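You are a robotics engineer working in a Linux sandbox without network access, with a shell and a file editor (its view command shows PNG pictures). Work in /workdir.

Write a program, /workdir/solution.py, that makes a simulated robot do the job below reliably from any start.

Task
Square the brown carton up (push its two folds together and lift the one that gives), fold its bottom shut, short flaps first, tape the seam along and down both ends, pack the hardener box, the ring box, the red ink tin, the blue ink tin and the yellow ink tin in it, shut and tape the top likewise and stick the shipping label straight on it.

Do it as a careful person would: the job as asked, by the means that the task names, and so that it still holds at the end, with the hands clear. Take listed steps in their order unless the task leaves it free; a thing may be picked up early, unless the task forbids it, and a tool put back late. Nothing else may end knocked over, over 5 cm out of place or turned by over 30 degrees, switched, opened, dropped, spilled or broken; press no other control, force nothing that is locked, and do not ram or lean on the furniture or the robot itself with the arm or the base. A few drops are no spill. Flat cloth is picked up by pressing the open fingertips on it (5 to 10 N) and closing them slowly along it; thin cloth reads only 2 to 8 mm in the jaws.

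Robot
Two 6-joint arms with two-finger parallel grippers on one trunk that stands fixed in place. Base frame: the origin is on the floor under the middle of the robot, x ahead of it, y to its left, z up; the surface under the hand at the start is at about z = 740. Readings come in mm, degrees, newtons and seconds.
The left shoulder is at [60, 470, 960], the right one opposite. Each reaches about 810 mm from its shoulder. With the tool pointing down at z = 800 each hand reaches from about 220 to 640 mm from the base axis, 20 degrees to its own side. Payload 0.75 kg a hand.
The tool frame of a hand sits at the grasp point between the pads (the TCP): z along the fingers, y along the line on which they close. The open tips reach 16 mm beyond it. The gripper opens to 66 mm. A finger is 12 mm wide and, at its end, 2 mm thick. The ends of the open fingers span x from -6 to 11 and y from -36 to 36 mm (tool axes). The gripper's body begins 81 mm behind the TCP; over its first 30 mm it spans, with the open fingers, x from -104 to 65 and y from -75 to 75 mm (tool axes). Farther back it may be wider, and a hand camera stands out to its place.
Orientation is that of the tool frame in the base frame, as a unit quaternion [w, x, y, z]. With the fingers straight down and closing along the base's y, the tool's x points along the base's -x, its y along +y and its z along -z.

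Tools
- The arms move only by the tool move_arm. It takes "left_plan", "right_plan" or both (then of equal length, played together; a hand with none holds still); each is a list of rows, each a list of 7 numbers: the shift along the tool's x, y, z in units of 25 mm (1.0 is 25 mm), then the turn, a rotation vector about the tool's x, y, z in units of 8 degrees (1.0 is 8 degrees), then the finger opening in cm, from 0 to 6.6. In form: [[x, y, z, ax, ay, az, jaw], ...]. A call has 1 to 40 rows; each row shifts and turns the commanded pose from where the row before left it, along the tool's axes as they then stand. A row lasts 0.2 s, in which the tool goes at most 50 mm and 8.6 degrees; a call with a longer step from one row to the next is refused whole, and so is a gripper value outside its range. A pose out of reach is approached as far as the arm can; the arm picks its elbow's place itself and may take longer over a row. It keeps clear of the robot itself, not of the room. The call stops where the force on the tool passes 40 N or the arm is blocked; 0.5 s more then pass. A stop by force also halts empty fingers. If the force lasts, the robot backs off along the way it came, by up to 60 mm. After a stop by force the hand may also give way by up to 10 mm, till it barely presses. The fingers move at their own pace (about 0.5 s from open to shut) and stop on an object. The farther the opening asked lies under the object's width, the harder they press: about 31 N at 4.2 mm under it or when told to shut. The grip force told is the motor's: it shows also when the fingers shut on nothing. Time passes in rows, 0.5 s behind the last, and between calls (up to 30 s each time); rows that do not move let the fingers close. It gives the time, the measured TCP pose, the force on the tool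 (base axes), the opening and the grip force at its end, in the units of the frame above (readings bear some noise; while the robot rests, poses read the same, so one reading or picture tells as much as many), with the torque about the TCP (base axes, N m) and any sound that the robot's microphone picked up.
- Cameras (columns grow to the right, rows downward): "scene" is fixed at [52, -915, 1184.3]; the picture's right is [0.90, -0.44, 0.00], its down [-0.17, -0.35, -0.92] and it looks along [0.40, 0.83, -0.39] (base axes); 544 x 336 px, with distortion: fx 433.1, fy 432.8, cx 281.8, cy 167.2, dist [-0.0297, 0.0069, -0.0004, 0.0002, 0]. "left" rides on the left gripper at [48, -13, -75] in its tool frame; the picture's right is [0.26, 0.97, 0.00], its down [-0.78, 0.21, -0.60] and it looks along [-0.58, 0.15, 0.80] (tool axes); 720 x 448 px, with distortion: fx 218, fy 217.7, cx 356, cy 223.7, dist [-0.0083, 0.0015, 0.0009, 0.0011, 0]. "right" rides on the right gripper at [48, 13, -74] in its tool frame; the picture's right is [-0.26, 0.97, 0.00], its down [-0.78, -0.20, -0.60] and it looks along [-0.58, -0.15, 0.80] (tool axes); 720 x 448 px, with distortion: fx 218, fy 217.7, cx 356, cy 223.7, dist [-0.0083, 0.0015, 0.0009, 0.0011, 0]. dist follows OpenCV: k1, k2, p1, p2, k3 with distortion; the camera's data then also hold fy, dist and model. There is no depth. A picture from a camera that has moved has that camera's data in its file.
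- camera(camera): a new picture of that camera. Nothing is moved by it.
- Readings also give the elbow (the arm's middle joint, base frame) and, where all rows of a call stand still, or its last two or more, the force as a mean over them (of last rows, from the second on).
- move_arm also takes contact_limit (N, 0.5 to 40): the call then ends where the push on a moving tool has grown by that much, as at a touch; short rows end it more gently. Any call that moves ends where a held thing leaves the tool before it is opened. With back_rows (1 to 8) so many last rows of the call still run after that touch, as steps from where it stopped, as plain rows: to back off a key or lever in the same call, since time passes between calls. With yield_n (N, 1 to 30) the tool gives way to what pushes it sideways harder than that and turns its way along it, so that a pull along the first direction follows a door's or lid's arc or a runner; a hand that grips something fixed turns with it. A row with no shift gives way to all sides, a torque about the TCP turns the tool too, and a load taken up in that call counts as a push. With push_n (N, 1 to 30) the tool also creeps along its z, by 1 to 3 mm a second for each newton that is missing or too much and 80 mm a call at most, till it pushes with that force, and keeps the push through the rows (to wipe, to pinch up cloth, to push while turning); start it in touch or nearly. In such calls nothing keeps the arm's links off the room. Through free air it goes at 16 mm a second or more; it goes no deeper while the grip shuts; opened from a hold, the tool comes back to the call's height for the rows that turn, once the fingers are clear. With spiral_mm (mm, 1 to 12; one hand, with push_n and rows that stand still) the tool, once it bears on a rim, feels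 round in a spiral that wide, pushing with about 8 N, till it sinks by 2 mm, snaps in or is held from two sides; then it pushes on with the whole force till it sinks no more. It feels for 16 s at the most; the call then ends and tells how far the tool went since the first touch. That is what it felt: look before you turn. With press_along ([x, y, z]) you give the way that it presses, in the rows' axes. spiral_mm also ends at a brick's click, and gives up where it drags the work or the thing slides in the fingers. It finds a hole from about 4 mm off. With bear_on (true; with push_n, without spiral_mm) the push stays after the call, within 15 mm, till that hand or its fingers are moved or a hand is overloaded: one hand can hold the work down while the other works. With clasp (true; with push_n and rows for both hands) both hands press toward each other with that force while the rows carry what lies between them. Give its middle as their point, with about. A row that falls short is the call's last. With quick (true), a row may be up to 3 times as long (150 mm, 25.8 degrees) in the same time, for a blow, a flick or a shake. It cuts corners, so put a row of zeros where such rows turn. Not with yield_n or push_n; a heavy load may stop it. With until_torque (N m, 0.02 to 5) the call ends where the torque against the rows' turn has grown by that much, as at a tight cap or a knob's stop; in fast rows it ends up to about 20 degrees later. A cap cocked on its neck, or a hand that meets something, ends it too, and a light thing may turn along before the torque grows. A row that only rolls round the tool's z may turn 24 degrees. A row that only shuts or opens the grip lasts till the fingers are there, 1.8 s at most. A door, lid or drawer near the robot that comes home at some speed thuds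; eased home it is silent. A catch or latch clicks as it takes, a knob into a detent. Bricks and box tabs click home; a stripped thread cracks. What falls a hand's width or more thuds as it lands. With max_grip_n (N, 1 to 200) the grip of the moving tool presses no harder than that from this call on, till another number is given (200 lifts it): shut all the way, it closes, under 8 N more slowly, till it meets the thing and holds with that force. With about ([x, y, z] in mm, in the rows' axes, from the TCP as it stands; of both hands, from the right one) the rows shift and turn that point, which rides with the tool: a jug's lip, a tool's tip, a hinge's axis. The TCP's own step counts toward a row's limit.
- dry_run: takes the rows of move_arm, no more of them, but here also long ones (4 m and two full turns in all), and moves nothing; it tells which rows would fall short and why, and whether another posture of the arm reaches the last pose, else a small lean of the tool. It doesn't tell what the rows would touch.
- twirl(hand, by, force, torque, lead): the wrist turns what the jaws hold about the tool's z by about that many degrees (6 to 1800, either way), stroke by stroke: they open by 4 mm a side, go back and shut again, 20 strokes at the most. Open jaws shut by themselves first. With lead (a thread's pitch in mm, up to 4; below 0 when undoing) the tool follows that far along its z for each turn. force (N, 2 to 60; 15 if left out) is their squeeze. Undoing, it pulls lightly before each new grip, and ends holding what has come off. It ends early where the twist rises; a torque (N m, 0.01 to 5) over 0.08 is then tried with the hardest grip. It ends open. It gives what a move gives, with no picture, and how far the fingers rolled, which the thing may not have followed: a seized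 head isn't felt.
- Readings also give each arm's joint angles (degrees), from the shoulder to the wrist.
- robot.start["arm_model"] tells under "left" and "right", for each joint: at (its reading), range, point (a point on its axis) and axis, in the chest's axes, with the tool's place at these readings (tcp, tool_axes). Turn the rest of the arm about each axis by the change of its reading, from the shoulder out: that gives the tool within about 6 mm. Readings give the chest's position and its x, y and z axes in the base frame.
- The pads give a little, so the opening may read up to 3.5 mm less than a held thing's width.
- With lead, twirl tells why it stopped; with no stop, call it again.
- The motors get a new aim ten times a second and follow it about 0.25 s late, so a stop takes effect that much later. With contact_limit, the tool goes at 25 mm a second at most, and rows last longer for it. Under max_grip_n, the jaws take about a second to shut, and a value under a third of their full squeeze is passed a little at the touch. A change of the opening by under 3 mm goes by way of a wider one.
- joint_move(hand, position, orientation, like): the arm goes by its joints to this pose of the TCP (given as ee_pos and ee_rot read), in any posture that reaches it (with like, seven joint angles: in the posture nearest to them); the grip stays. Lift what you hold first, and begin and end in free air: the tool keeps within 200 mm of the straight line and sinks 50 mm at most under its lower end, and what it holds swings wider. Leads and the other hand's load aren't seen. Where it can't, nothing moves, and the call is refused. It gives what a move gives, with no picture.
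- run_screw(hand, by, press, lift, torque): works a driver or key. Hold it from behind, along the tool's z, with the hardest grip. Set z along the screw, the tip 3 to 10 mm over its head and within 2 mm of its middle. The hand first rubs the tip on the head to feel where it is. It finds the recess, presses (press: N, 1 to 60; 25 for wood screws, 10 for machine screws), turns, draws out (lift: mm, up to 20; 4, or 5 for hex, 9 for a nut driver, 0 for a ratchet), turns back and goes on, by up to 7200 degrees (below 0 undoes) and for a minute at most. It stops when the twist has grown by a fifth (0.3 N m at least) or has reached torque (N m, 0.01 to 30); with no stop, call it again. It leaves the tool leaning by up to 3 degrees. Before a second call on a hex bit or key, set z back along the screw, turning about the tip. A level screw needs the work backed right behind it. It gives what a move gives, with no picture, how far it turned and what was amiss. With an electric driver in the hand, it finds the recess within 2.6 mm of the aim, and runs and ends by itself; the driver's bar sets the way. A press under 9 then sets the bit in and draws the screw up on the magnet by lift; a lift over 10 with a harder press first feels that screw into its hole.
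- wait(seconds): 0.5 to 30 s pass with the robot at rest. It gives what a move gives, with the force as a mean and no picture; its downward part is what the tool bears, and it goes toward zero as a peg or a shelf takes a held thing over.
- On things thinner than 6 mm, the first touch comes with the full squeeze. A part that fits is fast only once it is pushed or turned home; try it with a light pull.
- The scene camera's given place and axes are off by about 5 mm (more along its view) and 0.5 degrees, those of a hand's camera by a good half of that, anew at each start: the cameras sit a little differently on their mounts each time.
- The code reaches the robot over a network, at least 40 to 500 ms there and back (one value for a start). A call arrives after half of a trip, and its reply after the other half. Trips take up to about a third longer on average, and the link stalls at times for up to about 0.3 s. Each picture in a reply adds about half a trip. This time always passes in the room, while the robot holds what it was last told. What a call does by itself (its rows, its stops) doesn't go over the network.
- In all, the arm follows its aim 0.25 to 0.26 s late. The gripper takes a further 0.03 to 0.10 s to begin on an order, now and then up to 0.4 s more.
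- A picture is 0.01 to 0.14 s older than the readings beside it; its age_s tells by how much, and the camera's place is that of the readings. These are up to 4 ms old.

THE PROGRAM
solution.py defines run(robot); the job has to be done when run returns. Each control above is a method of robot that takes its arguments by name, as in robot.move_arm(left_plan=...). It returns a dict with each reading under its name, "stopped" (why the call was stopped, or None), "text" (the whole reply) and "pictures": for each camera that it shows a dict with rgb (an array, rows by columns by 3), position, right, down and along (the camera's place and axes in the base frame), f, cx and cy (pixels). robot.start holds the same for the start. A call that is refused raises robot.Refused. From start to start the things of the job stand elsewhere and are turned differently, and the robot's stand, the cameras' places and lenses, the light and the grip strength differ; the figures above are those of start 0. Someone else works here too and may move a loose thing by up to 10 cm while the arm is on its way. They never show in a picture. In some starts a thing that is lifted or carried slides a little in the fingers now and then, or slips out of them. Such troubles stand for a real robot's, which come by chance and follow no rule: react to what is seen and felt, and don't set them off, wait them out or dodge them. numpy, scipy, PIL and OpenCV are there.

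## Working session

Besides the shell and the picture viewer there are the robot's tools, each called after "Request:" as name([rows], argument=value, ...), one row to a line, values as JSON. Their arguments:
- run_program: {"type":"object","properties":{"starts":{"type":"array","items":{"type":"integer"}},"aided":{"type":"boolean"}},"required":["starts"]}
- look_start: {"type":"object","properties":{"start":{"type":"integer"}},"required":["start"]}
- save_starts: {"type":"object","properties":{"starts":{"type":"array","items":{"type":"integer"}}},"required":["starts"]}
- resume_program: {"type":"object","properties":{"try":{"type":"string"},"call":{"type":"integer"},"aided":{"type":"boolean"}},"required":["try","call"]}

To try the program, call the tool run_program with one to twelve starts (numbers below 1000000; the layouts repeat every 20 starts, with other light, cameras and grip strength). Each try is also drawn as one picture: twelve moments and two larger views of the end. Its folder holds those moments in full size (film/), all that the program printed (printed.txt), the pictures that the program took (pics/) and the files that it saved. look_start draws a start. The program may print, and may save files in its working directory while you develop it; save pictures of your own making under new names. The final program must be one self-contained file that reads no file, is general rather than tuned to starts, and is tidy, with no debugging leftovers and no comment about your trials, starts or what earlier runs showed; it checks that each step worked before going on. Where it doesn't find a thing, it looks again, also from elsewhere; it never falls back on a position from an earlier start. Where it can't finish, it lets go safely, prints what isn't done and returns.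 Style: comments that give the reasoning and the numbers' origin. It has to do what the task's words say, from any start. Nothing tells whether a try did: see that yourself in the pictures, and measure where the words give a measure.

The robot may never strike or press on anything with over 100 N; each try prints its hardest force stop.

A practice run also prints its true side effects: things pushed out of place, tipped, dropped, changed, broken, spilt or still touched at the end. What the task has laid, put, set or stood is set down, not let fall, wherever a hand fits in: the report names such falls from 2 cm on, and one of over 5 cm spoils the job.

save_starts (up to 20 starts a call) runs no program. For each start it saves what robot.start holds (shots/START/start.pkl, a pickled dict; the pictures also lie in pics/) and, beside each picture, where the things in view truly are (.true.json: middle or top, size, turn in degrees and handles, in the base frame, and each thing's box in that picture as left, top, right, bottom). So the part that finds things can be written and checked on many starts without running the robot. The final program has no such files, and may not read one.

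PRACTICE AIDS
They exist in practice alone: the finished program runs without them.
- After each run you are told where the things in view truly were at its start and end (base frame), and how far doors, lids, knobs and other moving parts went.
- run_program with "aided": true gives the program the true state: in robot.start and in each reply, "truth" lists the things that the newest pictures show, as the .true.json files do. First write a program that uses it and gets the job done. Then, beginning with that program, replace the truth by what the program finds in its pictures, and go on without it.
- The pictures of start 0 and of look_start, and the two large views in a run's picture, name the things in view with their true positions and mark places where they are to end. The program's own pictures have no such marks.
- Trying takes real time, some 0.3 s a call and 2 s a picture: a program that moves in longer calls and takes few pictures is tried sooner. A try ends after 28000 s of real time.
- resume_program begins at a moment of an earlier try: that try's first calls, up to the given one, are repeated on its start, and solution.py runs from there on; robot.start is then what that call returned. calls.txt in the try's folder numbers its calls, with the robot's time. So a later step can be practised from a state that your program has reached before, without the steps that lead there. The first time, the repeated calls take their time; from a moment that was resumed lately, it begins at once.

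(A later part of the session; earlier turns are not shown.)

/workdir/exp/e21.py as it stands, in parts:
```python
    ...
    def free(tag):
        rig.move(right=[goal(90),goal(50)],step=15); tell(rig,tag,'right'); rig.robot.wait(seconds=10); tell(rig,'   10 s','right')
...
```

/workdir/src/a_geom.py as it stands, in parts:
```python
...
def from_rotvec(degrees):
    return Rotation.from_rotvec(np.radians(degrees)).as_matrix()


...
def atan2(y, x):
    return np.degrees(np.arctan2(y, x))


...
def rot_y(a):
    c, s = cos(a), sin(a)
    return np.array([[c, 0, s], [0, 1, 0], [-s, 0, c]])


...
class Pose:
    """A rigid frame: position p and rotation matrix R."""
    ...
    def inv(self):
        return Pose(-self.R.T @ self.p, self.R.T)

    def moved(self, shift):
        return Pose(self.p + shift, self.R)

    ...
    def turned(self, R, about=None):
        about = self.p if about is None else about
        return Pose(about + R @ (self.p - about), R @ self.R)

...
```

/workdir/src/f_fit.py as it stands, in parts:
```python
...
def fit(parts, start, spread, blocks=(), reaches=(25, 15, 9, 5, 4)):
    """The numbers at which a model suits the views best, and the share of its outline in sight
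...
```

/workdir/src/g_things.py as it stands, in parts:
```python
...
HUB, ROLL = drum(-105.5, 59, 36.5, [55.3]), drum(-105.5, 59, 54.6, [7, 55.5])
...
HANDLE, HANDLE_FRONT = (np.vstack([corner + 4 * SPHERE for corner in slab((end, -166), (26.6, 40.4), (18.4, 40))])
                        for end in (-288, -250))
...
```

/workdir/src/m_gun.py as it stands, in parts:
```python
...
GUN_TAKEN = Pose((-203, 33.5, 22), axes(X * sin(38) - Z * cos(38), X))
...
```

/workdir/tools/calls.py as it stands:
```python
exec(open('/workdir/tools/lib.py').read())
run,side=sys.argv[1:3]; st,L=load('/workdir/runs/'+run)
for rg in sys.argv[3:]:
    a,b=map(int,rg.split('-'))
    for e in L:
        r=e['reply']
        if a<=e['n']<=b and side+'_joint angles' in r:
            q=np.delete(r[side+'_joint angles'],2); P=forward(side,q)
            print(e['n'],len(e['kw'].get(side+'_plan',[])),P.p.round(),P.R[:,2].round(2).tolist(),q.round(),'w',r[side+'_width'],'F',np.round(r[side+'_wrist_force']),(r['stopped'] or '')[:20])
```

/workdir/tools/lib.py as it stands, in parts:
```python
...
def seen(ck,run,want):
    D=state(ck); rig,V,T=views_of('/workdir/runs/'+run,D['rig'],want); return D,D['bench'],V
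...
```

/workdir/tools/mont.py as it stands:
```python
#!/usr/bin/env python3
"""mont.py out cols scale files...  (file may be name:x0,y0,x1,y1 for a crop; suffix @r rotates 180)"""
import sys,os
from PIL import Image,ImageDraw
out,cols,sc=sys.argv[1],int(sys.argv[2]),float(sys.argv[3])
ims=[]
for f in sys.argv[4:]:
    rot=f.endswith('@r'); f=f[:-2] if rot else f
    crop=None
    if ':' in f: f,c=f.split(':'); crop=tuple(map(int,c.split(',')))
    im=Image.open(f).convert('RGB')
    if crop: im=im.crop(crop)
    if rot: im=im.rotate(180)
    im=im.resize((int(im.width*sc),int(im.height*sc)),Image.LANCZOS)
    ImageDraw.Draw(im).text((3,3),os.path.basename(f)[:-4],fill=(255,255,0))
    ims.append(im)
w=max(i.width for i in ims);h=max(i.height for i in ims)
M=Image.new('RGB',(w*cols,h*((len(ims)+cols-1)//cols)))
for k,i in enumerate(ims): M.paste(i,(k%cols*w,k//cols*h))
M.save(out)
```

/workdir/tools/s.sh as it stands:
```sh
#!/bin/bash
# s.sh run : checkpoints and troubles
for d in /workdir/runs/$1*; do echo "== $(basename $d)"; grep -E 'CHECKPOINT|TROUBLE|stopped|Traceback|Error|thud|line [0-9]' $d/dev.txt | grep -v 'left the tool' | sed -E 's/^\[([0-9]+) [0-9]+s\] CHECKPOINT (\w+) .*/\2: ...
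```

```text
truly, at the start (base frame, mm): brown carton middle [470.0, -99.0, 742.0], turned -68.0 degrees; hardener box middle [440.0, 151.0, 756.0], turned 86.0 degrees; brown carton inside top [429.0, -115.0, 823.0], turned -68.0 degrees; ring box middle [560.0, 288.0, 752.0], turned -149.0 degrees; ink tin middle [316.0, 87.0, 760.0], turned 7.0 degrees; ink tin middle [337.0, 169.0, 760.0], turned -21.0 degrees; ink tin middle [353.0, 308.0, 760.0], turned 129.0 degrees; shipping label middle [599.0, 119.0, 815.0], turned -73.0 degrees; brown carton left bottom flap middle [378.0, -103.0, 748.0], turned to 0.0 degrees (shut 90.0, open 0.0); brown carton front bottom flap middle [385.0, -132.0, 742.0], turned to 0.0 degrees (shut 90.0, open 0.0); brown carton left wall middle [459.0, -71.0, 748.0], turned to 2.0 degrees (shut 90.0, open 0.0); label feeder middle [624.0, 127.0, 777.0], turned -73.0 degrees; brown carton back bottom flap middle [444.0, -281.0, 751.0], turned to 0.0 degrees (shut 90.0, open 0.0); brown carton right bottom flap middle [459.0, -308.0, 745.0], turned to -0.0 degrees (shut 90.0, open 0.0); brown carton back wall middle [529.0, -247.0, 751.0], turned to 178.0 degrees (shut 90.0, open 0.0); brown carton left top flap middle [540.0, -38.0, 748.0], turned to 0.0 degrees (shut 90.0, open 0.0)
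truly, at the end (base frame, mm): brown carton middle [331.0, -157.0, 792.0], turned 152.0 degrees; shipping label middle [387.0, -47.0, 845.0], turned -116.0 degrees; brown carton front top flap middle [350.0, -121.0, 843.0], turned to 90.3 degrees (shut 90.0, open 0.0); brown carton left top flap middle [431.0, -117.0, 839.0], turned to 90.2 degrees (shut 90.0, open 0.0); brown carton right top flap middle [305.0, -51.0, 837.0], turned to 93.5 degrees (shut 90.0, open 0.0); brown carton back top flap middle [386.0, -47.0, 843.0], turned to 90.3 degrees (shut 90.0, open 0.0); brown carton left wall middle [467.0, -136.0, 792.0], turned to 89.4 degrees (shut 90.0, open 0.0); brown carton right wall middle [269.0, -32.0, 792.0], turned to 89.4 degrees (shut 90.0, open 0.0); brown carton back wall middle [405.0, -11.0, 792.0], turned to 90.6 degrees (shut 90.0, open 0.0); brown carton front bottom flap middle [350.0, -121.0, 742.0], turned to 90.0 degrees (shut 90.0, open 0.0); red tape gun middle [491.0, -444.0, 769.0], turned 13.0 degrees
truly, parts that move: brown carton left bottom flap turns from 90 (shut) to 0 (open) degrees: 0 at the start, 0 to 161.1 on the way, 89.8 at the end; brown carton front bottom flap turns from 90 (shut) to 0 (open) degrees: 0 at the start, -1.5 to 90.6 on the way, 90 at the end; brown carton left wall turns from 90 (shut) to 0 (open) degrees: 2 at the start, 2 to 135 on the way, 89.4 at the end; brown carton back bottom flap turns from 90 (shut) to 0 (open) degrees: 0 at the start, -1.5 to 90.6 on the way, 90.1 at the end; brown carton right bottom flap turns from 90 (shut) to 0 (open) degrees: -0 at the start, -0 to 162.3 on the way, 89.8 at the end; brown carton back wall turns from 90 (shut) to 0 (open) degrees: 178 at the start,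 45 to 178 on the way, 90.6 at the end; brown carton left top flap turns from 90 (shut) to 0 (open) degrees: 0 at the start, 0 to 146 on the way, 90.2 at the end; brown carton back top flap turns from 90 (shut) to 0 (open) degrees: 0 at the start, -53 to 90.5 on the way, 90.3 at the end
done

start 62: the program ran to its end; ended at 1204 s after 605 calls; force stops 0; side effects: none; picture: runs/089_start62/film.png
truly, at the start (base frame, mm): brown carton middle [348.0, -116.0, 742.0], turned -93.0 degrees; hardener box middle [376.0, 311.0, 756.0], turned 22.0 degrees; brown carton inside top [304.0, -114.0, 823.0], turned -93.0 degrees; ring box middle [407.0, 53.0, 752.0], turned -162.0 degrees; ink tin middle [279.0, 57.0, 760.0], turned -16.0 degrees; ink tin middle [354.0, 161.0, 760.0], turned 30.0 degrees; ink tin middle [432.0, 135.0, 760.0], turned 3.0 degrees; shipping label middle [522.0, 93.0, 815.0], turned -105.0 degrees; brown carton left bottom flap middle [262.0, -82.0, 748.0], turned to 0.0 degrees (shut 90.0, open 0.0); brown carton left wall middle [350.0, -86.0, 748.0], turned to 2.0 degrees (shut 90.0, open 0.0); brown carton front bottom flap middle [257.0, -112.0, 742.0], turned to 0.0 degrees (shut 90.0, open 0.0); brown carton left top flap middle [437.0, -90.0, 748.0], turned to 0.0 degrees (shut 90.0, open 0.0); brown carton front top flap middle [440.0, -120.0, 742.0], turned to 0.0 degrees (shut 90.0, open 0.0); brown carton back bottom flap middle [250.0, -272.0, 751.0], turned to 0.0 degrees (shut 90.0, open 0.0); brown carton back wall middle [341.0, -276.0, 751.0], turned to 178.0 degrees (shut 90.0, open 0.0); label feeder middle [547.0, 87.0, 777.0], turned -105.0 degrees
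truly, at the end (base frame, mm): brown carton middle [331.0, -159.0, 792.0], turned 152.0 degrees; shipping label middle [388.0, -50.0, 845.0], turned -118.0 degrees; brown carton front top flap middle [350.0, -123.0, 843.0], turned to 90.4 degrees (shut 90.0, open 0.0); brown carton left top flap middle [432.0, -121.0, 838.0], turned to 91.8 degrees (shut 90.0, open 0.0); brown carton back top flap middle [389.0, -51.0, 843.0], turned to 90.4 degrees (shut 90.0, open 0.0); brown carton right top flap middle [307.0, -54.0, 836.0], turned to 95.1 degrees (shut 90.0, open 0.0); brown carton left wall middle [468.0, -140.0, 792.0], turned to 90.2 degrees (shut 90.0, open 0.0); brown carton right wall middle [271.0, -34.0, 792.0], turned to 90.2 degrees (shut 90.0, open 0.0); brown carton back wall middle [409.0, -15.0, 792.0], turned to 89.8 degrees (shut 90.0, open 0.0); brown carton front bottom flap middle [350.0, -123.0, 742.0], turned to 90.0 degrees (shut 90.0, open 0.0); label feeder middle [547.0, 87.0, 777.0], turned -105.0 degrees; red tape gun middle [440.0, -458.0, 769.0], turned 13.0 degrees
truly, parts that move: brown carton left bottom flap turns from 90 (shut) to 0 (open) degrees: 0 at the start, 0 to 167.6 on the way, 89.7 at the end; brown carton left wall turns from 90 (shut) to 0 (open) degrees: 2 at the start, 2 to 135 on the way, 90.2 at the end; brown carton front bottom flap turns from 90 (shut) to 0 (open) degrees: 0 at the start, 0 to 90.5 on the way, 90 at the end; brown carton left top flap turns from 90 (shut) to 0 (open) degrees: 0 at the start, 0 to 146.2 on the way, 91.8 at the end; brown carton front top flap turns from 90 (shut) to 0 (open) degrees: 0 at the start, -54 to 90.6 on the way, 90.4 at the end; brown carton back bottom flap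 turns from 90 (shut) to 0 (open) degrees: 0 at the start, 0 to 90.6 on the way, 90 at the end; brown carton back wall turns from 90 (shut) to 0 (open) degrees: 178 at the start, 45 to 178 on the way, 89.8 at the end; brown carton back top flap turns from 90 (shut) to 0 (open) degrees: 0 at the start, -56.2 to 90.6 on the way, 90.4 at the end
done

start 71: the program ran to its end; ended at 1079 s after 629 calls; force stops 0; side effects: none; picture: runs/089_start71/film.png
truly, at the start (base frame, mm): brown carton middle [390.0, -197.0, 742.0], turned -100.0 degrees; hardener box middle [402.0, 226.0, 756.0], turned -50.0 degrees; brown carton inside top [347.0, -190.0, 823.0], turned -100.0 degrees; ring box middle [452.0, -10.0, 752.0], turned 116.0 degrees; ink tin middle [309.0, 8.0, 760.0], turned 4.0 degrees; ink tin middle [329.0, 106.0, 760.0], turned 0.0 degrees; ink tin middle [557.0, 173.0, 760.0], turned 135.0 degrees; shipping label middle [591.0, 19.0, 815.0], turned -95.0 degrees; brown carton left bottom flap middle [309.0, -153.0, 748.0], turned to 0.0 degrees (shut 90.0, open 0.0); brown carton front bottom flap middle [300.0, -182.0, 742.0], turned to 0.0 degrees (shut 90.0, open 0.0); brown carton left wall middle [396.0, -167.0, 748.0], turned to 2.0 degrees (shut 90.0, open 0.0); brown carton back bottom flap middle [273.0, -339.0, 751.0], turned to 0.0 degrees (shut 90.0, open 0.0); brown carton left top flap middle [482.0, -182.0, 748.0], turned to 0.0 degrees (shut 90.0, open 0.0); brown carton back wall middle [363.0, -355.0, 751.0], turned to 178.0 degrees (shut 90.0, open 0.0); brown carton front top flap middle [480.0, -213.0, 742.0], turned to 0.0 degrees (shut 90.0, open 0.0); brown carton right bottom flap middle [272.0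, -369.0, 745.0], turned to -0.0 degrees (shut 90.0, open 0.0)
truly, at the end (base frame, mm): brown carton middle [335.0, -163.0, 792.0], turned 151.0 degrees; shipping label middle [392.0, -54.0, 845.0], turned -119.0 degrees; brown carton front top flap middle [355.0, -128.0, 843.0], turned to 90.2 degrees (shut 90.0, open 0.0); brown carton left top flap middle [434.0, -126.0, 839.0], turned to 90.5 degrees (shut 90.0, open 0.0); brown carton right top flap middle [311.0, -55.0, 836.0], turned to 93.7 degrees (shut 90.0, open 0.0); brown carton back top flap middle [391.0, -54.0, 843.0], turned to 90.3 degrees (shut 90.0, open 0.0); brown carton right wall middle [275.0, -36.0, 792.0], turned to 88.3 degrees (shut 90.0, open 0.0); brown carton back wall middle [410.0, -18.0, 792.0], turned to 91.7 degrees (shut 90.0, open 0.0); brown carton left wall middle [470.0, -145.0, 792.0], turned to 88.3 degrees (shut 90.0, open 0.0)
truly, parts that move: brown carton left bottom flap turns from 90 (shut) to 0 (open) degrees: 0 at the start, 0 to 165.2 on the way, 89.8 at the end; brown carton front bottom flap turns from 90 (shut) to 0 (open) degrees: 0 at the start, -1.5 to 90.5 on the way, 90 at the end; brown carton left wall turns from 90 (shut) to 0 (open) degrees: 2 at the start, 2 to 135 on the way, 88.3 at the end; brown carton back bottom flap turns from 90 (shut) to 0 (open) degrees: 0 at the start, -1.5 to 90.5 on the way, 90 at the end; brown carton left top flap turns from 90 (shut) to 0 (open) degrees: 0 at the start, 0 to 146.3 on the way, 90.5 at the end; brown carton back wall turns from 90 (shut) to 0 (open) degrees: 178 at the start, 45 to 178 on the way, 91.7 at the end; brown carton front top flap turns from 90 (shut) to 0 (open) degrees: 0 at the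 start, -52.9 to 90.4 on the way, 90.2 at the end; brown carton right bottom flap turns from 90 (shut) to 0 (open) degrees: -0 at the start, -0 to 164.5 on the way, 89.8 at the end
done

start 72: the program ran to its end; ended at 819 s after 440 calls; force stops 0; side effects: none; picture: runs/089_start72/film.png
truly, at the start (base frame, mm): hardener box middle [488.0, 245.0, 756.0], turned 80.0 degrees; brown carton inside top [435.0, -120.0, 823.0], turned -90.0 degrees; ring box middle [475.0, 65.0, 752.0], turned -86.0 degrees; ink tin middle [372.0, 55.0, 760.0], turned -2.0 degrees; ink tin middle [378.0, 140.0, 760.0], turned -2.0 degrees; ink tin middle [370.0, 224.0, 760.0], turned -2.0 degrees; shipping label middle [620.0, 110.0, 815.0], turned -90.0 degrees; brown carton left bottom flap middle [393.0, -90.0, 748.0], turned to 0.0 degrees (shut 90.0, open 0.0); brown carton front bottom flap middle [389.0, -120.0, 742.0], turned to 0.0 degrees (shut 90.0, open 0.0); brown carton left wall middle [480.0, -90.0, 748.0], turned to 2.0 degrees (shut 90.0, open 0.0); brown carton back bottom flap middle [389.0, -280.0, 751.0], turned to 0.0 degrees (shut 90.0, open 0.0); brown carton right bottom flap middle [393.0, -310.0, 745.0], turned to -0.0 degrees (shut 90.0, open 0.0); brown carton back wall middle [480.0, -280.0, 751.0], turned to 178.0 degrees (shut 90.0, open 0.0); brown carton left top flap middle [567.0, -90.0, 748.0], turned to 0.0 degrees (shut 90.0, open 0.0); brown carton front top flap middle [571.0, -120.0, 742.0], turned to 0.0 degrees (shut 90.0, open 0.0); brown carton right wall middle [480.0, -310.0, 745.0], turned to 2.0 degrees (shut 90.0, open 0.0)
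truly, at the end (base frame, mm): brown carton middle [366.0, -198.0, 871.0], turned -22.0 degrees; hardener box middle [488.0, 245.0, 756.0], turned 80.0 degrees; brown carton inside top [397.0, -122.0, 916.0], turned -22.0 degrees; shipping label middle [620.0, 110.0, 815.0], turned -90.0 degrees; brown carton left bottom flap middle [333.0, -98.0, 915.0], turned to 95.2 degrees (shut 90.0, open 0.0); red tape gun middle [506.0, -520.0, 769.0], turned 10.0 degrees; brown carton front bottom flap middle [381.0, -160.0, 922.0], turned to 90.4 degrees (shut 90.0, open 0.0); brown carton back bottom flap middle [418.0, -86.0, 922.0], turned to 90.4 degrees (shut 90.0, open 0.0); brown carton left wall middle [296.0, -81.0, 871.0], turned to 87.7 degrees (shut 90.0, open 0.0); brown carton right bottom flap middle [466.0, -149.0, 914.0], turned to 96.1 degrees (shut 90.0, open 0.0); brown carton back wall middle [433.0, -49.0, 871.0], turned to 92.3 degrees (shut 90.0, open 0.0); brown carton left top flap middle [296.0, -81.0, 784.0], turned to -0.0 degrees (shut 90.0, open 0.0); brown carton right wall middle [503.0, -165.0, 871.0], turned to 87.7 degrees (shut 90.0, open 0.0); brown carton back top flap middle [433.0, -48.0, 780.0], turned to -0.4 degrees (shut 90.0, open 0.0); brown carton front top flap middle [367.0, -197.0, 780.0], turned to 2.0 degrees (shut 90.0, open 0.0); brown carton right top flap middle [503.0, -165.0, 784.0], turned to -0.0 degrees (shut 90.0, open 0.0)
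truly, parts that move: brown carton left bottom flap turns from 90 (shut) to 0 (open) degrees: 0 at the start, 0 to 162.6 on the way, 95.2 at the end; brown carton front bottom flap turns from 90 (shut) to 0 (open) degrees: 0 at the start, -1.5 to 90.4 on the way, 90.4 at the end; brown carton left wall turns from 90 (shut) to 0 (open) degrees: 2 at the start, 2 to 121.3 on the way, 87.7 at the end; brown carton back bottom flap turns from 90 (shut) to 0 (open) degrees: 0 at the start, -1.5 to 90.5 on the way, 90.4 at the end; brown carton right bottom flap turns from 90 (shut) to 0 (open) degrees: -0 at the start, -0 to 161.4 on the way, 96.1 at the end; brown carton back wall turns from 90 (shut) to 0 (open) degrees: 178 at the start, 45 to 178 on the way, 92.3 at the end; brown carton left top flap turns from 90 (shut) to 0 (open) degrees: 0 at the start, 0 to 0 on the way, -0 at the end; brown carton front top flap turns from 90 (shut) to 0 (open) degrees: 0 at the start, -0.1 to 2 on the way, 2 at the end
Trouble: an arm was stopped on its way (stopped in row 8 (left hand): the held thing left the tool; the commanded pose is now the measured one).
Trouble: an arm was stopped on its way (stopped in row 10 (right hand): the held thing left the tool; the commanded pose is now the measured one).
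Trouble: the left arm does not reach that far.
Trouble: the left arm does not reach that far.
Trouble: the left arm does not reach that far.
NOT DONE taped

start 73: the program ran to its end; ended at 1370 s after 677 calls; force stops 0; side effects: none; picture: runs/089_start73/film.png
truly, at the start (base frame, mm): brown carton middle [385.0, -213.0, 742.0], turned -72.0 degrees; hardener box middle [375.0, 151.0, 756.0], turned -86.0 degrees; brown carton inside top [343.0, -227.0, 823.0], turned -72.0 degrees; ring box middle [403.0, 8.0, 752.0], turned 100.0 degrees; ink tin middle [302.0, 32.0, 760.0], turned 6.0 degrees; ink tin middle [480.0, 153.0, 760.0], turned -160.0 degrees; ink tin middle [288.0, 199.0, 760.0], turned 2.0 degrees; shipping label middle [525.0, 30.0, 815.0], turned -108.0 degrees; brown carton back wall middle [435.0, -365.0, 751.0], turned to 178.0 degrees (shut 90.0, open 0.0); brown carton back top flap middle [522.0, -336.0, 751.0], turned to 0.0 degrees (shut 90.0, open 0.0); brown carton right top flap middle [528.0, -366.0, 745.0], turned to -0.0 degrees (shut 90.0, open 0.0); brown carton back bottom flap middle [348.0, -393.0, 751.0], turned to 0.0 degrees (shut 90.0, open 0.0); brown carton right bottom flap middle [362.0, -421.0, 745.0], turned to -0.0 degrees (shut 90.0, open 0.0); brown carton left wall middle [376.0, -184.0, 748.0], turned to 2.0 degrees (shut 90.0, open 0.0); brown carton front top flap middle [472.0, -184.0, 742.0], turned to 0.0 degrees (shut 90.0, open 0.0); brown carton left top flap middle [459.0, -157.0, 748.0], turned to 0.0 degrees (shut 90.0, open 0.0)
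truly, at the end (base frame, mm): brown carton middle [342.0, -160.0, 792.0], turned 165.0 degrees; shipping label middle [373.0, -41.0, 845.0], turned -105.0 degrees; brown carton front top flap middle [353.0, -121.0, 843.0], turned to 90.3 degrees (shut 90.0, open 0.0); brown carton left top flap middle [432.0, -100.0, 838.0], turned to 91.2 degrees (shut 90.0, open 0.0); brown carton back top flap middle [374.0, -41.0, 843.0], turned to 90.4 degrees (shut 90.0, open 0.0); brown carton right top flap middle [295.0, -62.0, 836.0], turned to 94.5 degrees (shut 90.0, open 0.0); brown carton left wall middle [471.0, -110.0, 792.0], turned to 89.6 degrees (shut 90.0, open 0.0); brown carton back wall middle [384.0, -2.0, 792.0], turned to 90.4 degrees (shut 90.0, open 0.0); brown carton right wall middle [255.0, -51.0, 792.0], turned to 89.6 degrees (shut 90.0, open 0.0); brown carton front bottom flap middle [353.0, -121.0, 742.0], turned to 90.0 degrees (shut 90.0, open 0.0); label feeder middle [550.0, 21.0, 777.0], turned -107.0 degrees
truly, parts that move: brown carton back wall turns from 90 (shut) to 0 (open) degrees: 178 at the start, 45 to 178 on the way, 90.4 at the end; brown carton back top flap turns from 90 (shut) to 0 (open) degrees: 0 at the start, -55.2 to 90.6 on the way, 90.4 at the end; brown carton right top flap turns from 90 (shut) to 0 (open) degrees: -0 at the start, -0 to 161.8 on the way, 94.5 at the end; brown carton back bottom flap turns from 90 (shut) to 0 (open) degrees: 0 at the start, -1.5 to 90.7 on the way, 90 at the end; brown carton right bottom flap turns from 90 (shut) to 0 (open) degrees: -0 at the start, -0 to 164.2 on the way, 89.7 at the end; brown carton left wall turns from 90 (shut) to 0 (open) degrees: 2 at the start, 2 to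 135 on the way, 89.6 at the end; brown carton front top flap turns from 90 (shut) to 0 (open) degrees: 0 at the start, -54.4 to 90.5 on the way, 90.3 at the end; brown carton left top flap turns from 90 (shut) to 0 (open) degrees: 0 at the start, 0 to 146.2 on the way, 91.2 at the end
done

start 74: the program ran to its end; ended at 990 s after 584 calls; force stops 0; side effects: none; picture: runs/089_start74/film.png
truly, at the start (base frame, mm): brown carton middle [430.0, -120.0, 742.0], turned -90.0 degrees; hardener box middle [532.0, 246.0, 756.0], turned 84.0 degrees; brown carton inside top [385.0, -120.0, 823.0], turned -90.0 degrees; ring box middle [452.0, 120.0, 752.0], turned -109.0 degrees; ink tin middle [364.0, 134.0, 760.0], turned 41.0 degrees; ink tin middle [356.0, 317.0, 760.0], turned -73.0 degrees; ink tin middle [320.0, 224.0, 760.0], turned -2.0 degrees; shipping label middle [570.0, 110.0, 815.0], turned -90.0 degrees; label feeder middle [596.0, 110.0, 777.0], turned -90.0 degrees; brown carton left bottom flap middle [343.0, -90.0, 748.0], turned to 0.0 degrees (shut 90.0, open 0.0); brown carton front bottom flap middle [339.0, -120.0, 742.0], turned to 0.0 degrees (shut 90.0, open 0.0); brown carton left wall middle [430.0, -90.0, 748.0], turned to 2.0 degrees (shut 90.0, open 0.0); brown carton back bottom flap middle [339.0, -280.0, 751.0], turned to 0.0 degrees (shut 90.0, open 0.0); brown carton left top flap middle [517.0, -90.0, 748.0], turned to 0.0 degrees (shut 90.0, open 0.0); brown carton right bottom flap middle [343.0, -310.0, 745.0], turned to -0.0 degrees (shut 90.0, open 0.0); brown carton back wall middle [430.0, -280.0, 751.0], turned to 178.0 degrees (shut 90.0, open 0.0)
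truly, at the end (base frame, mm): brown carton middle [325.0, -167.0, 792.0], turned 150.0 degrees; shipping label middle [383.0, -58.0, 845.0], turned -119.0 degrees; brown carton front top flap middle [345.0, -131.0, 843.0], turned to 90.4 degrees (shut 90.0, open 0.0); brown carton left top flap middle [426.0, -131.0, 837.0], turned to 92.6 degrees (shut 90.0, open 0.0); brown carton right top flap middle [302.0, -60.0, 835.0], turned to 95.8 degrees (shut 90.0, open 0.0); brown carton back top flap middle [384.0, -59.0, 843.0], turned to 90.5 degrees (shut 90.0, open 0.0); brown carton right wall middle [267.0, -40.0, 792.0], turned to 89.6 degrees (shut 90.0, open 0.0); brown carton left wall middle [462.0, -150.0, 792.0], turned to 89.6 degrees (shut 90.0, open 0.0); brown carton back wall middle [404.0, -24.0, 792.0], turned to 90.4 degrees (shut 90.0, open 0.0); brown carton front bottom flap middle [345.0, -131.0, 742.0], turned to 90.0 degrees (shut 90.0, open 0.0); label feeder middle [596.0, 110.0, 777.0], turned -90.0 degrees
truly, parts that move: brown carton left bottom flap turns from 90 (shut) to 0 (open) degrees: 0 at the start, 0 to 166.4 on the way, 89.8 at the end; brown carton front bottom flap turns from 90 (shut) to 0 (open) degrees: 0 at the start, -1.3 to 90.7 on the way, 90 at the end; brown carton left wall turns from 90 (shut) to 0 (open) degrees: 2 at the start, 2 to 135 on the way, 89.6 at the end; brown carton back bottom flap turns from 90 (shut) to 0 (open) degrees: 0 at the start, -1.2 to 90.8 on the way, 90.1 at the end; brown carton left top flap turns from 90 (shut) to 0 (open) degrees: 0 at the start, 0 to 146.1 on the way, 92.6 at the end; brown carton right bottom flap turns from 90 (shut) to 0 (open) degrees: -0 at the start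, -0 to 163.9 on the way, 89.8 at the end; brown carton back wall turns from 90 (shut) to 0 (open) degrees: 178 at the start, 45 to 178 on the way, 90.4 at the end; brown carton back top flap turns from 90 (shut) to 0 (open) degrees: 0 at the start, -52.5 to 90.6 on the way, 90.5 at the end
done
```

```bash
cd /workdir; tail -n 22 runs/089_start57/dev.txt | cut -c1-230
```

```text
[240 474s] [128.  39.  83.]: L err[-0.  -1.7  0.2] F[-1.  0. 21.] w65 R err[ 0.4 -0.9 -2.6] F[ 5.  2. -3.] w22
[241 477s] heard snap
[241 477s] [132. -10.  87.]: L err[-0.  -1.7  0.2] F[-2.  0. 21.] w65 R err[ 0.  -0.7  2.5] F[ 1.  0. -1.] w22
[243 481s] stopped: stopped in row 6 (right hand): the held thing left the tool; the commanded pose is now the measured one
[243 481s] [126. -10.  87.]: L err[0. 0. 0.] F[-2.  4.  5.] w66 R err[0. 0. 0.] F[-0. -0.  0.] w0
[243 481s] TROUBLE line  done tape_end tape_seam along_wall roll <run_path>.Slipped: the tape gun slipped out of the hand
[253 495s]  . look 19.48 [ 34. -14. 117.   2.  48.  -4.]
[255 498s]  . gun options 0.00 0.35 0.45 0.32 0.45
[255 498s]  . find 0.45 P[418. 229. 858.]z[0.87, 0.49, 0.0]y119
[255 498s]  . look 13.88 [ 33.  42.  36.  39.  79. 119.]
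[257 506s]  . gun options 0.00 0.19 0.21 0.26 0.72
[257 506s]  . find 0.72 P[ 545. -182.  839.]z[1.0, -0.03, 0.01]y-92
[257 506s]  . look 19.52 [37.  9. 89.  1. 53. -2.]
[259 512s]  . find 0.27 P[527.  71. 740.]z[0.0, 0.0, 1.0]y-1
[259 512s]  . look 17.85 [ 57.  25.  65. -26.  75.  62.]
[261 515s]  . find 0.48 P[546.  60. 740.]z[0.0, 0.0, 1.0]y89
[261 515s]  . get at the tape gun -8.81 [44. 68. 11. -0. 70. -1.]
[261 515s] TROUBLE line  done tape_end take_gun hang_gun nudge_gun best <run_path>.Trouble: there is no room to get at the tape gun
[263 522s]  . get at the tape gun -8.81 [44. 68. 11. -0. 70. -1.]
[263 522s] TROUBLE line  done tape_end take_gun hang_gun nudge_gun best <run_path>.Trouble: there is no room to get at the tape gun
[265 529s]  . get at the tape gun -8.81 [44. 68. 11. -0. 70. -1.]
[265 529s] TROUBLE line  done tape_end take_gun hang_gun nudge_gun best <run_path>.Trouble: there is no room to get at the tape gun
```

View /workdir/runs/089_start57/film.png

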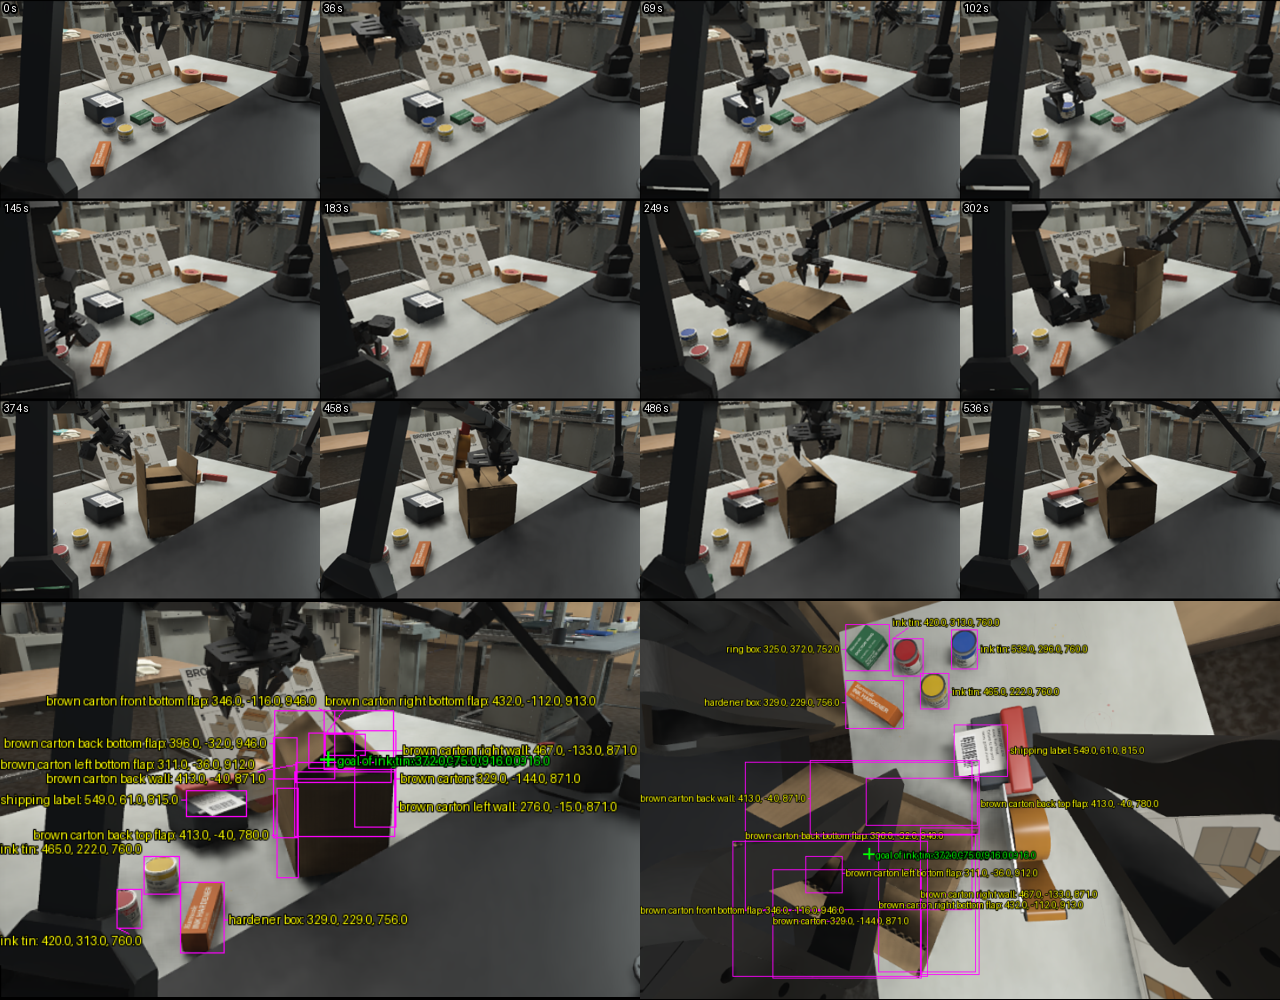

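```bash
cd /workdir && awk -F'[][ ]' '$2>=215 && $2<=241' runs/089_start57/dev.txt | cut -c1-200; for s in 55 56 58 60 72; do echo == $s; grep -B3 -h "TROUBLE.*\(left the tool\|slipped\)" runs/089_start$s/dev.txt | cut -c1-170; done
```

```text
[215 432s]  . gun in hand 0.31 [-207.2   33.2   22.8] 33.08 [178.8  27.5 106.7] [0. 0. 0.]
[220 444s]  . carton still 0.83 [ 1.2 -2.5  0.6]
[225 453s]  . work 1.85 [ 0.1 -0.6 -0.4]
[226 455s]  . work 0.97 [ 0.1 -0.9 -0.5]
[227 456s]  . work 3.04 [-0.3 -0.6  0.3]
[228 457s]  . work 1.53 [-0.6  0.2  0.4]
[231 457s]  . gun in hand 0.26 [-199.2   33.5   43.5] 31.79 [163.   31.9 115.6] [-0.3  0.2  2.3]
[234 457s]  . gun in hand 0.58 [-198.6   34.1   52.3] 43.43 [129.6  36.6 151.4] [-0.6 -0.3 -0.6]
[235 464s] [132.  -2.  87.]: L err[ 0.  -1.7  0.2] F[-2. -1. 22.] w65 R err[ 2.4 -6.3  6.1] F[ 7.  2. -3.] w22
[238 468s] [126.  -2.  87.]: L err[-0.1 -1.7  0.2] F[-2.  2. 22.] w65 R err[-3.8  3.4  0. ] F[-3. -4. -6.] w24
[239 472s] heard rip
[239 472s] [126.  39.  83.]: L err[-0.2 -1.7  0.2] F[-1.  0. 22.] w65 R err[-3.4  3.9 -4. ] F[ 4. -2. -8.] w24
[240 474s] [128.  39.  83.]: L err[-0.  -1.7  0.2] F[-1.  0. 21.] w65 R err[ 0.4 -0.9 -2.6] F[ 5.  2. -3.] w22
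[241 477s] heard snap
[241 477s] [132. -10.  87.]: L err[-0.  -1.7  0.2] F[-2.  0. 21.] w65 R err[ 0.  -0.7  2.5] F[ 1.  0. -1.] w22
== 55
[485 875s]  . tape gun 0.72 [ 0.2 -0.6  0. ]
[495 888s]  . gun in hand 0.92 [-203.6   30.6   20.6] 50.43 [137.5  28.9 150.9] [-3.2 -8.2 -0.6]
[496 893s] stopped: stopped in row 13 (right hand): the held thing left the tool; the commanded pose is now the measured one
[496 893s] TROUBLE line  done tape_end tape_seam travel follow <run_path>.Trouble: an arm was stopped on its way (stopped in row 13 (right hand): the held thing left the 
== 56
[219 447s]  . tape gun 0.89 [ 1.4 -2.3  0. ]
[228 462s]  . gun in hand 0.94 [-201.1   33.5   17.4] 49.66 [141.2  32.4 144.1] [0. 0. 0.]
[229 466s] stopped: stopped in row 11 (right hand): the held thing left the tool; the commanded pose is now the measured one
[229 466s] TROUBLE line  done tape_end tape_seam travel follow <run_path>.Trouble: an arm was stopped on its way (stopped in row 11 (right hand): the held thing left the 
== 58
[482 803s] CHECKPOINT long2 wall=1080
[485 806s]  . tape gun 0.69 [-0.1 -0.3  0. ]
[491 816s] stopped: stopped in row 8 (right hand): the held thing left the tool; the commanded pose is now the measured one
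[492 817s] TROUBLE line  done tape_end take_gun grasp_gun sight_gun <run_path>.Slipped: the tape gun slipped out of the hand
== 60
[292 562s] [-186.  119.   80.]: L err[ 2.5 -0.4 -2.5] F[-3.  2. 17.] w65 R err[-4.9 -3.   6.7] F[-0. -5. -9.] w23
[295 574s] stopped: stopped in row 20 (right hand): the held thing left the tool; the commanded pose is now the measured one
[295 574s] heard thud
[295 574s] TROUBLE line  done tape_end put_gun_back travel follow <run_path>.Trouble: an arm was stopped on its way (stopped in row 20 (right hand): the held thing left t
--
[640 1338s] [-186.  119.   80.]: L err[ 1.5  2.2 -3.1] F[ 0. -0. 19.] w66 R err[-0.6 -3.7  0.2] F[-2. -2. -8.] w23
[644 1357s] stopped: stopped in row 9 (right hand): the held thing left the tool; the commanded pose is now the measured one
[644 1357s] heard thud
[644 1357s] TROUBLE line  done tape_end put_gun_back travel follow <run_path>.Trouble: an arm was stopped on its way (stopped in row 9 (right hand): the held thing left t
== 72
[47 93s]  . blue ink tin 0.62 [0.1 0.7 0. ]
[52 101s]  . put the blue ink tin aside 27.56 P[490. 385. 740.]z[0.0, 0.0, 1.0]y50 [  12.   26.   97.   -0.   57. -118.]
[53 105s] stopped: stopped in row 8 (left hand): the held thing left the tool; the commanded pose is now the measured one
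[53 105s] TROUBLE line  done clear_space put_aside travel follow <run_path>.Trouble: an arm was stopped on its way (stopped in row 8 (left hand): the held thing left the 
--
[221 424s]  . tape gun 0.74 [ 0. -1.  0.]
[230 437s]  . gun in hand 0.93 [-202.4   33.8   16.8] 49.72 [141.8  34.  145. ] [0. 0. 0.]
[231 442s] stopped: stopped in row 10 (right hand): the held thing left the tool; the commanded pose is now the measured one
[231 442s] TROUBLE line  done tape_end tape_seam travel follow <run_path>.Trouble: an arm was stopped on its way (stopped in row 10 (right hand): the held thing left the 
```

```bash
cd /workdir && python3 tools/calls.py 089_start57 right 205-218; grep -h "gun in hand" runs/08[289]*/dev.txt | awk '{print $7}' | sort -n | head -30 | tr '\n' ' '; python3 tools/mont.py tmp/m.png 3 0.7 runs/089_start57/c215_right.png runs/089_start57/c232_right.png runs/089_start56/c228_right.png
```

```text
206 6 [ 503. -556.  801.] [0.6, 0.26, -0.75] [-23.  26. 120.  86.  29.  60.] w 50.0 F [ 1. -1.  2.] 
207 2 [ 502. -557.  801.] [0.6, 0.25, -0.76] [-23.  26. 120.  85.  28.  61.] w 50.0 F [ 4. -2. -3.] 
208 2 [ 500. -558.  802.] [0.59, 0.25, -0.77] [-23.  26. 121.  84.  27.  62.] w 50.0 F [ 2. -1. -3.] 
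209 4 [ 504. -557.  768.] [0.6, 0.24, -0.76] [-23.  32. 120.  96.  27.  49.] w 50.0 F [-3.  1.  2.] 
210 2 [ 501. -557.  765.] [0.59, 0.24, -0.77] [-23.  32. 120.  95.  27.  49.] w 50.0 F [ 3. -2. -2.] 
211 2 [ 503. -558.  770.] [0.6, 0.24, -0.76] [-23.  31. 120.  96.  27.  49.] w 50.0 F [ 4. -1. -3.] 
212 1 [ 501. -558.  770.] [0.6, 0.24, -0.76] [-23.  31. 120.  95.  27.  50.] w 21.8 F [2. 0. 0.] 
213 8 [ 502. -559.  851.] [0.6, 0.25, -0.76] [-23.  18. 120.  70.  30.  77.] w 21.6 F [-0.  0. -6.] 
214 2 [ 500. -558.  890.] [0.6, 0.25, -0.76] [-23.  12. 119.  59.  33.  90.] w 21.8 F [ 0.  0. -7.] 
216 40 [ 572. -237. 1090.] [0.57, 0.65, -0.5] [ 14.  11.  90.  54.  37. -44.] w 21.6 F [-0. -1. -2.] 
217 6 [ 534. -174. 1078.] [0.47, 0.71, -0.52] [ 22.  11.  90.  52.  38. -66.] w 21.6 F [-1. -0. -4.] 
0.08 0.09 0.10 0.11 0.26 0.31 0.54 0.54 0.54 0.54 0.55 0.55 0.55 0.56 0.56 0.57 0.57 0.58 0.58 0.58 0.58 0.59 0.59 0.59 0.59 0.59 0.59 0.59 0.59 0.60 
```

View /workdir/tmp/m.png

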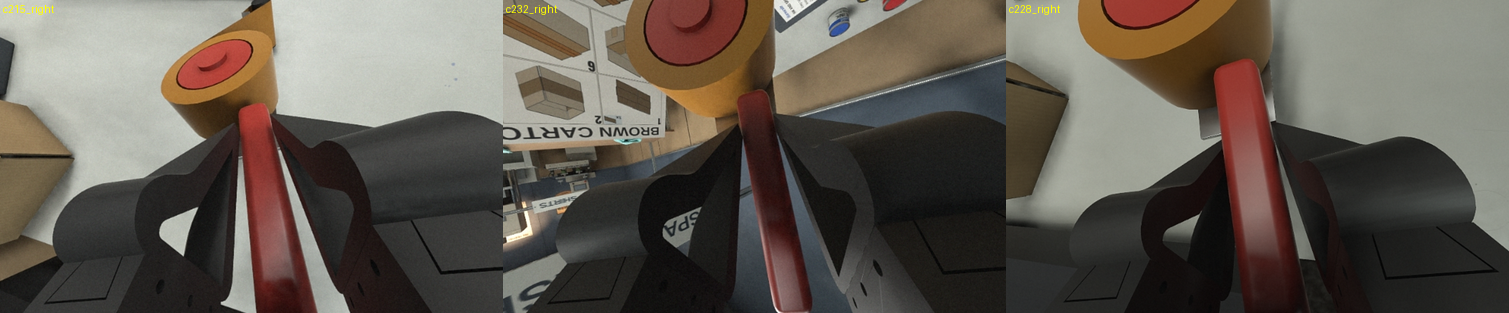

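```bash
cd /workdir && grep "gun in hand 0.[0-4]" runs/08[289]*/dev.txt | cut -c1-150; echo; grep -h "gun in hand" runs/08[289]*/dev.txt | tr -d '[]' | awk '{print int($10/2)*2}' | sort -n | uniq -c | tr '\n' ';'; cat > tmp/slid.py <<'E'
exec(open('/workdir/tools/lib.py').read())
def note(*a): pass
D,b,V=seen('089_start57/ck_long.pkl','089_start57',[215,229,232])
for own in V:
  own.free[:]=1
  for out in (0,15,30):
    for sw in (2,11,20,30):
        guess=GUN_TAKEN.turned(rot_y(-sw), GUN_TAKEN @ (12 * Z)).moved(out*Z)
        def in_hand(n): return Pose(n[:3], from_rotvec(n[3:6])) @ guess.inv()
        def parts(n):
            read = own.tool @ in_hand(n); return [([own], "red", [read @ HUB, read @ HANDLE_FRONT])]
        n,a=fit(parts,np.zeros(6),[8,2,8,3,6,3],(),reaches=(14,9,5,3)); g=in_hand(n).inv()
        print(own.n,out,sw,'%.2f'%a,g.p,'%.0f'%atan2(g.R[0,2],-g.R[2,2]),g@(12*Z)-GUN_TAKEN@(12*Z))
E
python3 tmp/slid.py | head -24
```

```text
runs/082_start38/dev.txt:[526 888s]  . gun in hand 0.10 [-204.1   34.8   20.8] 49.21 [140.7  38.5 147.2] [-0.8 -8.1  3.6]
runs/082_start38/dev.txt:[527 888s]  . gun in hand 0.11 [-204.9   34.4   17.7] 58.29 [119.   37.9 166.6] [-0.8 -8.1  3.6]
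runs/089_start57/dev.txt:[215 432s]  . gun in hand 0.31 [-207.2   33.2   22.8] 33.08 [178.8  27.5 106.7] [0. 0. 0.]
runs/089_start57/dev.txt:[231 457s]  . gun in hand 0.26 [-199.2   33.5   43.5] 31.79 [163.   31.9 115.6] [-0.3  0.2  2.3]
runs/089_start58/dev.txt:[498 822s]  . gun in hand 0.08 [-208.7   34.7   21.1] 49.39 [142.7  38.6 151.7] [-1.6 -6.3 -1.2]
runs/089_start58/dev.txt:[499 822s]  . gun in hand 0.09 [-207.7   35.1   23.4] 40.78 [161.1  41.3 129.5] [-1.6 -6.3 -1.2]

      2 12;     17 14;     74 16;    139 18;    100 20;     33 22;     12 24;      6 26;      2 28;      1 42;      1 52;215 0 2 0.31 [-207.2   33.2   22.8] 33 [-5.1 -0.5  0.2]
215 0 11 0.26 [-211.1   33.    23.4] 43 [-7.3 -0.7  2.1]
215 0 20 0.19 [-209.7   32.4   16. ] 57 [-4.  -1.3 -3.1]
215 0 30 0.17 [-206.7   32.4   13.5] 60 [-0.6 -1.3 -4.9]
215 15 2 0.27 [-194.1   33.7   37.8] 45 [10.1  0.1 16.9]
215 15 11 0.39 [-199.5   35.1   46.2] 61 [ 6.6  1.8 27.9]
215 15 20 0.55 [-202.7   34.1   49.6] 68 [ 4.   0.7 32.5]
215 15 30 0.77 [-202.7   33.9   49.7] 68 [ 4.1  0.5 32.7]
215 30 2 0.23 [-202.4   34.    46.7] 45 [ 1.7  0.4 25.7]
215 30 11 0.73 [-201.3   33.8   49.8] 68 [ 5.5  0.5 32.8]
215 30 20 0.75 [-202.    33.9   49.8] 68 [ 4.7  0.6 32.8]
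215 30 30 0.77 [-202.7   33.9   49.7] 68 [ 4.1  0.5 32.8]
229 0 2 0.74 [-198.3   33.6   52. ] 43 [ 5.4  0.6 30.7]
229 0 11 0.71 [-198.7   33.9   51.5] 44 [ 5.2  0.6 30.3]
229 0 20 0.71 [-198.4   34.    52.2] 43 [ 5.5  0.7 30.9]
229 0 30 0.52 [-197.8   35.2   48.2] 46 [ 6.4  1.7 27.3]
229 15 2 0.73 [-198.9   33.7   52.9] 43 [ 4.9  0.5 31.5]
229 15 11 0.74 [-199.2   33.4   52.7] 43 [ 4.5  0.3 31.4]
229 15 20 0.73 [-199.2   33.5   52.3] 43 [ 4.6  0.3 31.1]
229 15 30 0.45 [-209.6   35.1   44.7] 57 [-3.9  1.5 25.6]
229 30 2 0.78 [-199.3   33.2   53.5] 42 [ 4.3  0.2 32.1]
229 30 11 0.77 [-199.4   33.3   53.3] 43 [ 4.4  0.2 32. ]
229 30 20 0.63 [-201.4   33.7   53.1] 44 [ 2.5  0.4 31.9]
229 30 30 0.46 [-209.7   34.5   52.3] 58 [-4.   0.8 33.4]
```

```bash
cd /workdir && cat exp/gd3.py; tools/s.sh 089 | grep -A3 "start57\|start59\|start72" | cut -c1-330; awk -F'[][ ]' '$2>=491 && $2<=520' runs/089_start58/dev.txt | cut -c1-170;  python3 tools/calls.py 089_start58 right 490-503
```

```text
RESUME="075_start3/ck_fallen1.pkl"; Thing.but=lambda s,**k:s
def gtrue(tag):
    if MOCK: return
    rig=DEV['rig']; b=DEV['bench']; t=rig.robot.truth['red tape gun']; P=b.gun.pose
    say('GUN',tag,'true',t['centre'],t['yaw'],t['tilt'],'age',rig.robot.n-t['n'],'| err',P@vec(-141.5,46,29)-DEV['G']@vec(*t['centre']),'%.0f %.0f'%(P.yaw,np.degrees(np.arccos(P.R[2,2]))))
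_find=Bench.find
def _f(b,t,**a):
    _find(b,t,**a); gtrue('found')
Bench.find=_f
def main(bench):
    done(bench,tidy_up); gtrue('end')
== 089_start57
survey:25 clear:96 square:128 stood:153 short:171 long:202 [243 481s] TROUBLE line  done tape_end tape_seam along_wall roll Slipped: the tape gun slipped out of the hand [261 515s] TROUBLE line  done tape_end take_gun hang_gun nudge_gun best Trouble: there is no room to get at the tape gun [263 522s] TROUBLE line  done tape_end 
== 089_start58
survey:25 clear:76 square:109 stood:153 short:171 long:200 taped:274 upright:292 flared:316 packed:437 short2:455 long2:482 [492 817s] TROUBLE line  done tape_end take_gun grasp_gun sight_gun Slipped: the tape gun slipped out of the hand taped2:602 label:636 pressed:647 tidy:647 
== 089_start59
survey:25 clear:78 square:112 stood:137 short:154 long:185 taped:264 upright:282 flared:302 [567 900s] TROUBLE line  done pack Trouble: the yellow ink tin could not be packed [573 906s] TROUBLE line  done pack best Trouble: there is no room to pack the carton [579 911s] TROUBLE line  done pack best Trouble: there is no room to p
== 089_start60
survey:25 clear:126 square:160 stood:185 short:203 long:233 [295 574s] heard thud taped:320 [322 663s] TROUBLE line  done turn_upright turn_over travel route Trouble: an arm has no room where it should go upright:362 flared:386 packed:503 short2:521 long2:550 [644 1357s] heard thud taped2:760 label:797 pressed:810 tidy:810 
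--
== 089_start72
survey:25 clear:87 square:119 stood:144 short:166 long:197 [297 576s] TROUBLE line  done tape_end tape_seam move Trouble: the left arm does not reach that far [361 682s] TROUBLE line  done tape_end tape_seam move Trouble: the left arm does not reach that far [423 785s] TROUBLE line  done tape_end tape_seam move Trouble: the left
== 089_start73
survey:25 clear:129 square:165 stood:209 short:228 long:254 taped:334 upright:360 flared:383 packed:499 short2:518 long2:546 taped2:625 label:662 pressed:677 tidy:677 
[491 816s] stopped: stopped in row 8 (right hand): the held thing left the tool; the commanded pose is now the measured one
[492 817s] TROUBLE line  done tape_end take_gun grasp_gun sight_gun <run_path>.Slipped: the tape gun slipped out of the hand
[498 822s]  . gun in hand 0.08 [-208.7   34.7   21.1] 49.39 [142.7  38.6 151.7] [-1.6 -6.3 -1.2]
[499 822s]  . gun in hand 0.09 [-207.7   35.1   23.4] 40.78 [161.1  41.3 129.5] [-1.6 -6.3 -1.2]
[501 826s] gun down: L err[-1.1  1.2  0.5] F[ 1. -3.  0.] w66 R err[-0.   1.9 -1.7] F[-1.  2.  2.] w20
[502 827s] gun eased: L err[-1.1  1.2  0.5] F[ 2. -2.  0.] w66 R err[ 0.7 -0.9 -1.1] F[-2.  1. -0.] w20
[506 830s]  . tape gun 0.61 [-5.6 -7.6  0. ]
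[506 830s]  . pick the tape gun up 15.00 0 180 0 [  5.   -3.5 291. ] [-35.   8. 119.  -0.  53.  97.]
[509 836s]  . tape gun 0.78 [-1.7 -3.3  0. ]
[513 848s]  . lay the tape gun down 18.50 P[ 494. -454.  740.]z[0.0, 0.0, 1.0]y45 [ -7.  -5.  95.  -0.  91. 128.]
[520 866s]  . look 19.03 [-15. -60. 143.   6.  68. -12.]
490 1 [ 348. -584.  761.] [0.5, 0.38, -0.78] [-45.  26. 138.  78.  39.  25.] w 21.7 F [-1.  1.  4.] 
491 8 [ 344. -584.  841.] [0.48, 0.36, -0.8] [-45.   7. 139.  58.  45.  51.] w 0.0 F [ 1.  0. -2.] stopped in row 8 (ri
492 2 [ 343. -591.  885.] [0.48, 0.33, -0.81] [-45.  -1. 136.  49.  49.  63.] w 0.0 F [ 1.  0. -3.] 
493 0 [ 343. -591.  885.] [0.48, 0.33, -0.81] [-45.  -1. 136.  49.  49.  63.] w 0.0 F [-0. -0. -3.] 
494 2 [ 344. -592.  888.] [0.49, 0.33, -0.81] [-45.  -2. 136.  50.  50.  63.] w 19.9 F [ 1.  0. -2.] 
495 1 [ 342. -583.  876.] [0.48, 0.36, -0.8] [-45.   1. 138.  52.  49.  60.] w 19.9 F [-1. -1.  1.] 
496 2 [ 342. -583.  875.] [0.47, 0.37, -0.8] [-45.   1. 137.  51.  50.  60.] w 19.9 F [-2.  2.  0.] 
497 2 [ 341. -581.  873.] [0.47, 0.37, -0.8] [-45.   1. 138.  51.  49.  60.] w 19.9 F [ 0. -2. -0.] 
500 7 [ 339. -579.  822.] [0.47, 0.38, -0.8] [-45.  11. 140.  61.  43.  45.] w 19.9 F [0. 1. 2.] 
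501 8 [ 340. -579.  761.] [0.48, 0.38, -0.79] [-45.  25. 140.  76.  39.  25.] w 19.9 F [-1.  2.  2.] 
502 1 [ 341. -579.  761.] [0.48, 0.38, -0.79] [-45.  25. 139.  76.  39.  25.] w 19.9 F [-2.  1. -0.] 
503 1 [ 342. -578.  762.] [0.48, 0.39, -0.78] [-45.  25. 139.  76.  39.  25.] w 50.0 F [-1.  1.  1.] 
```

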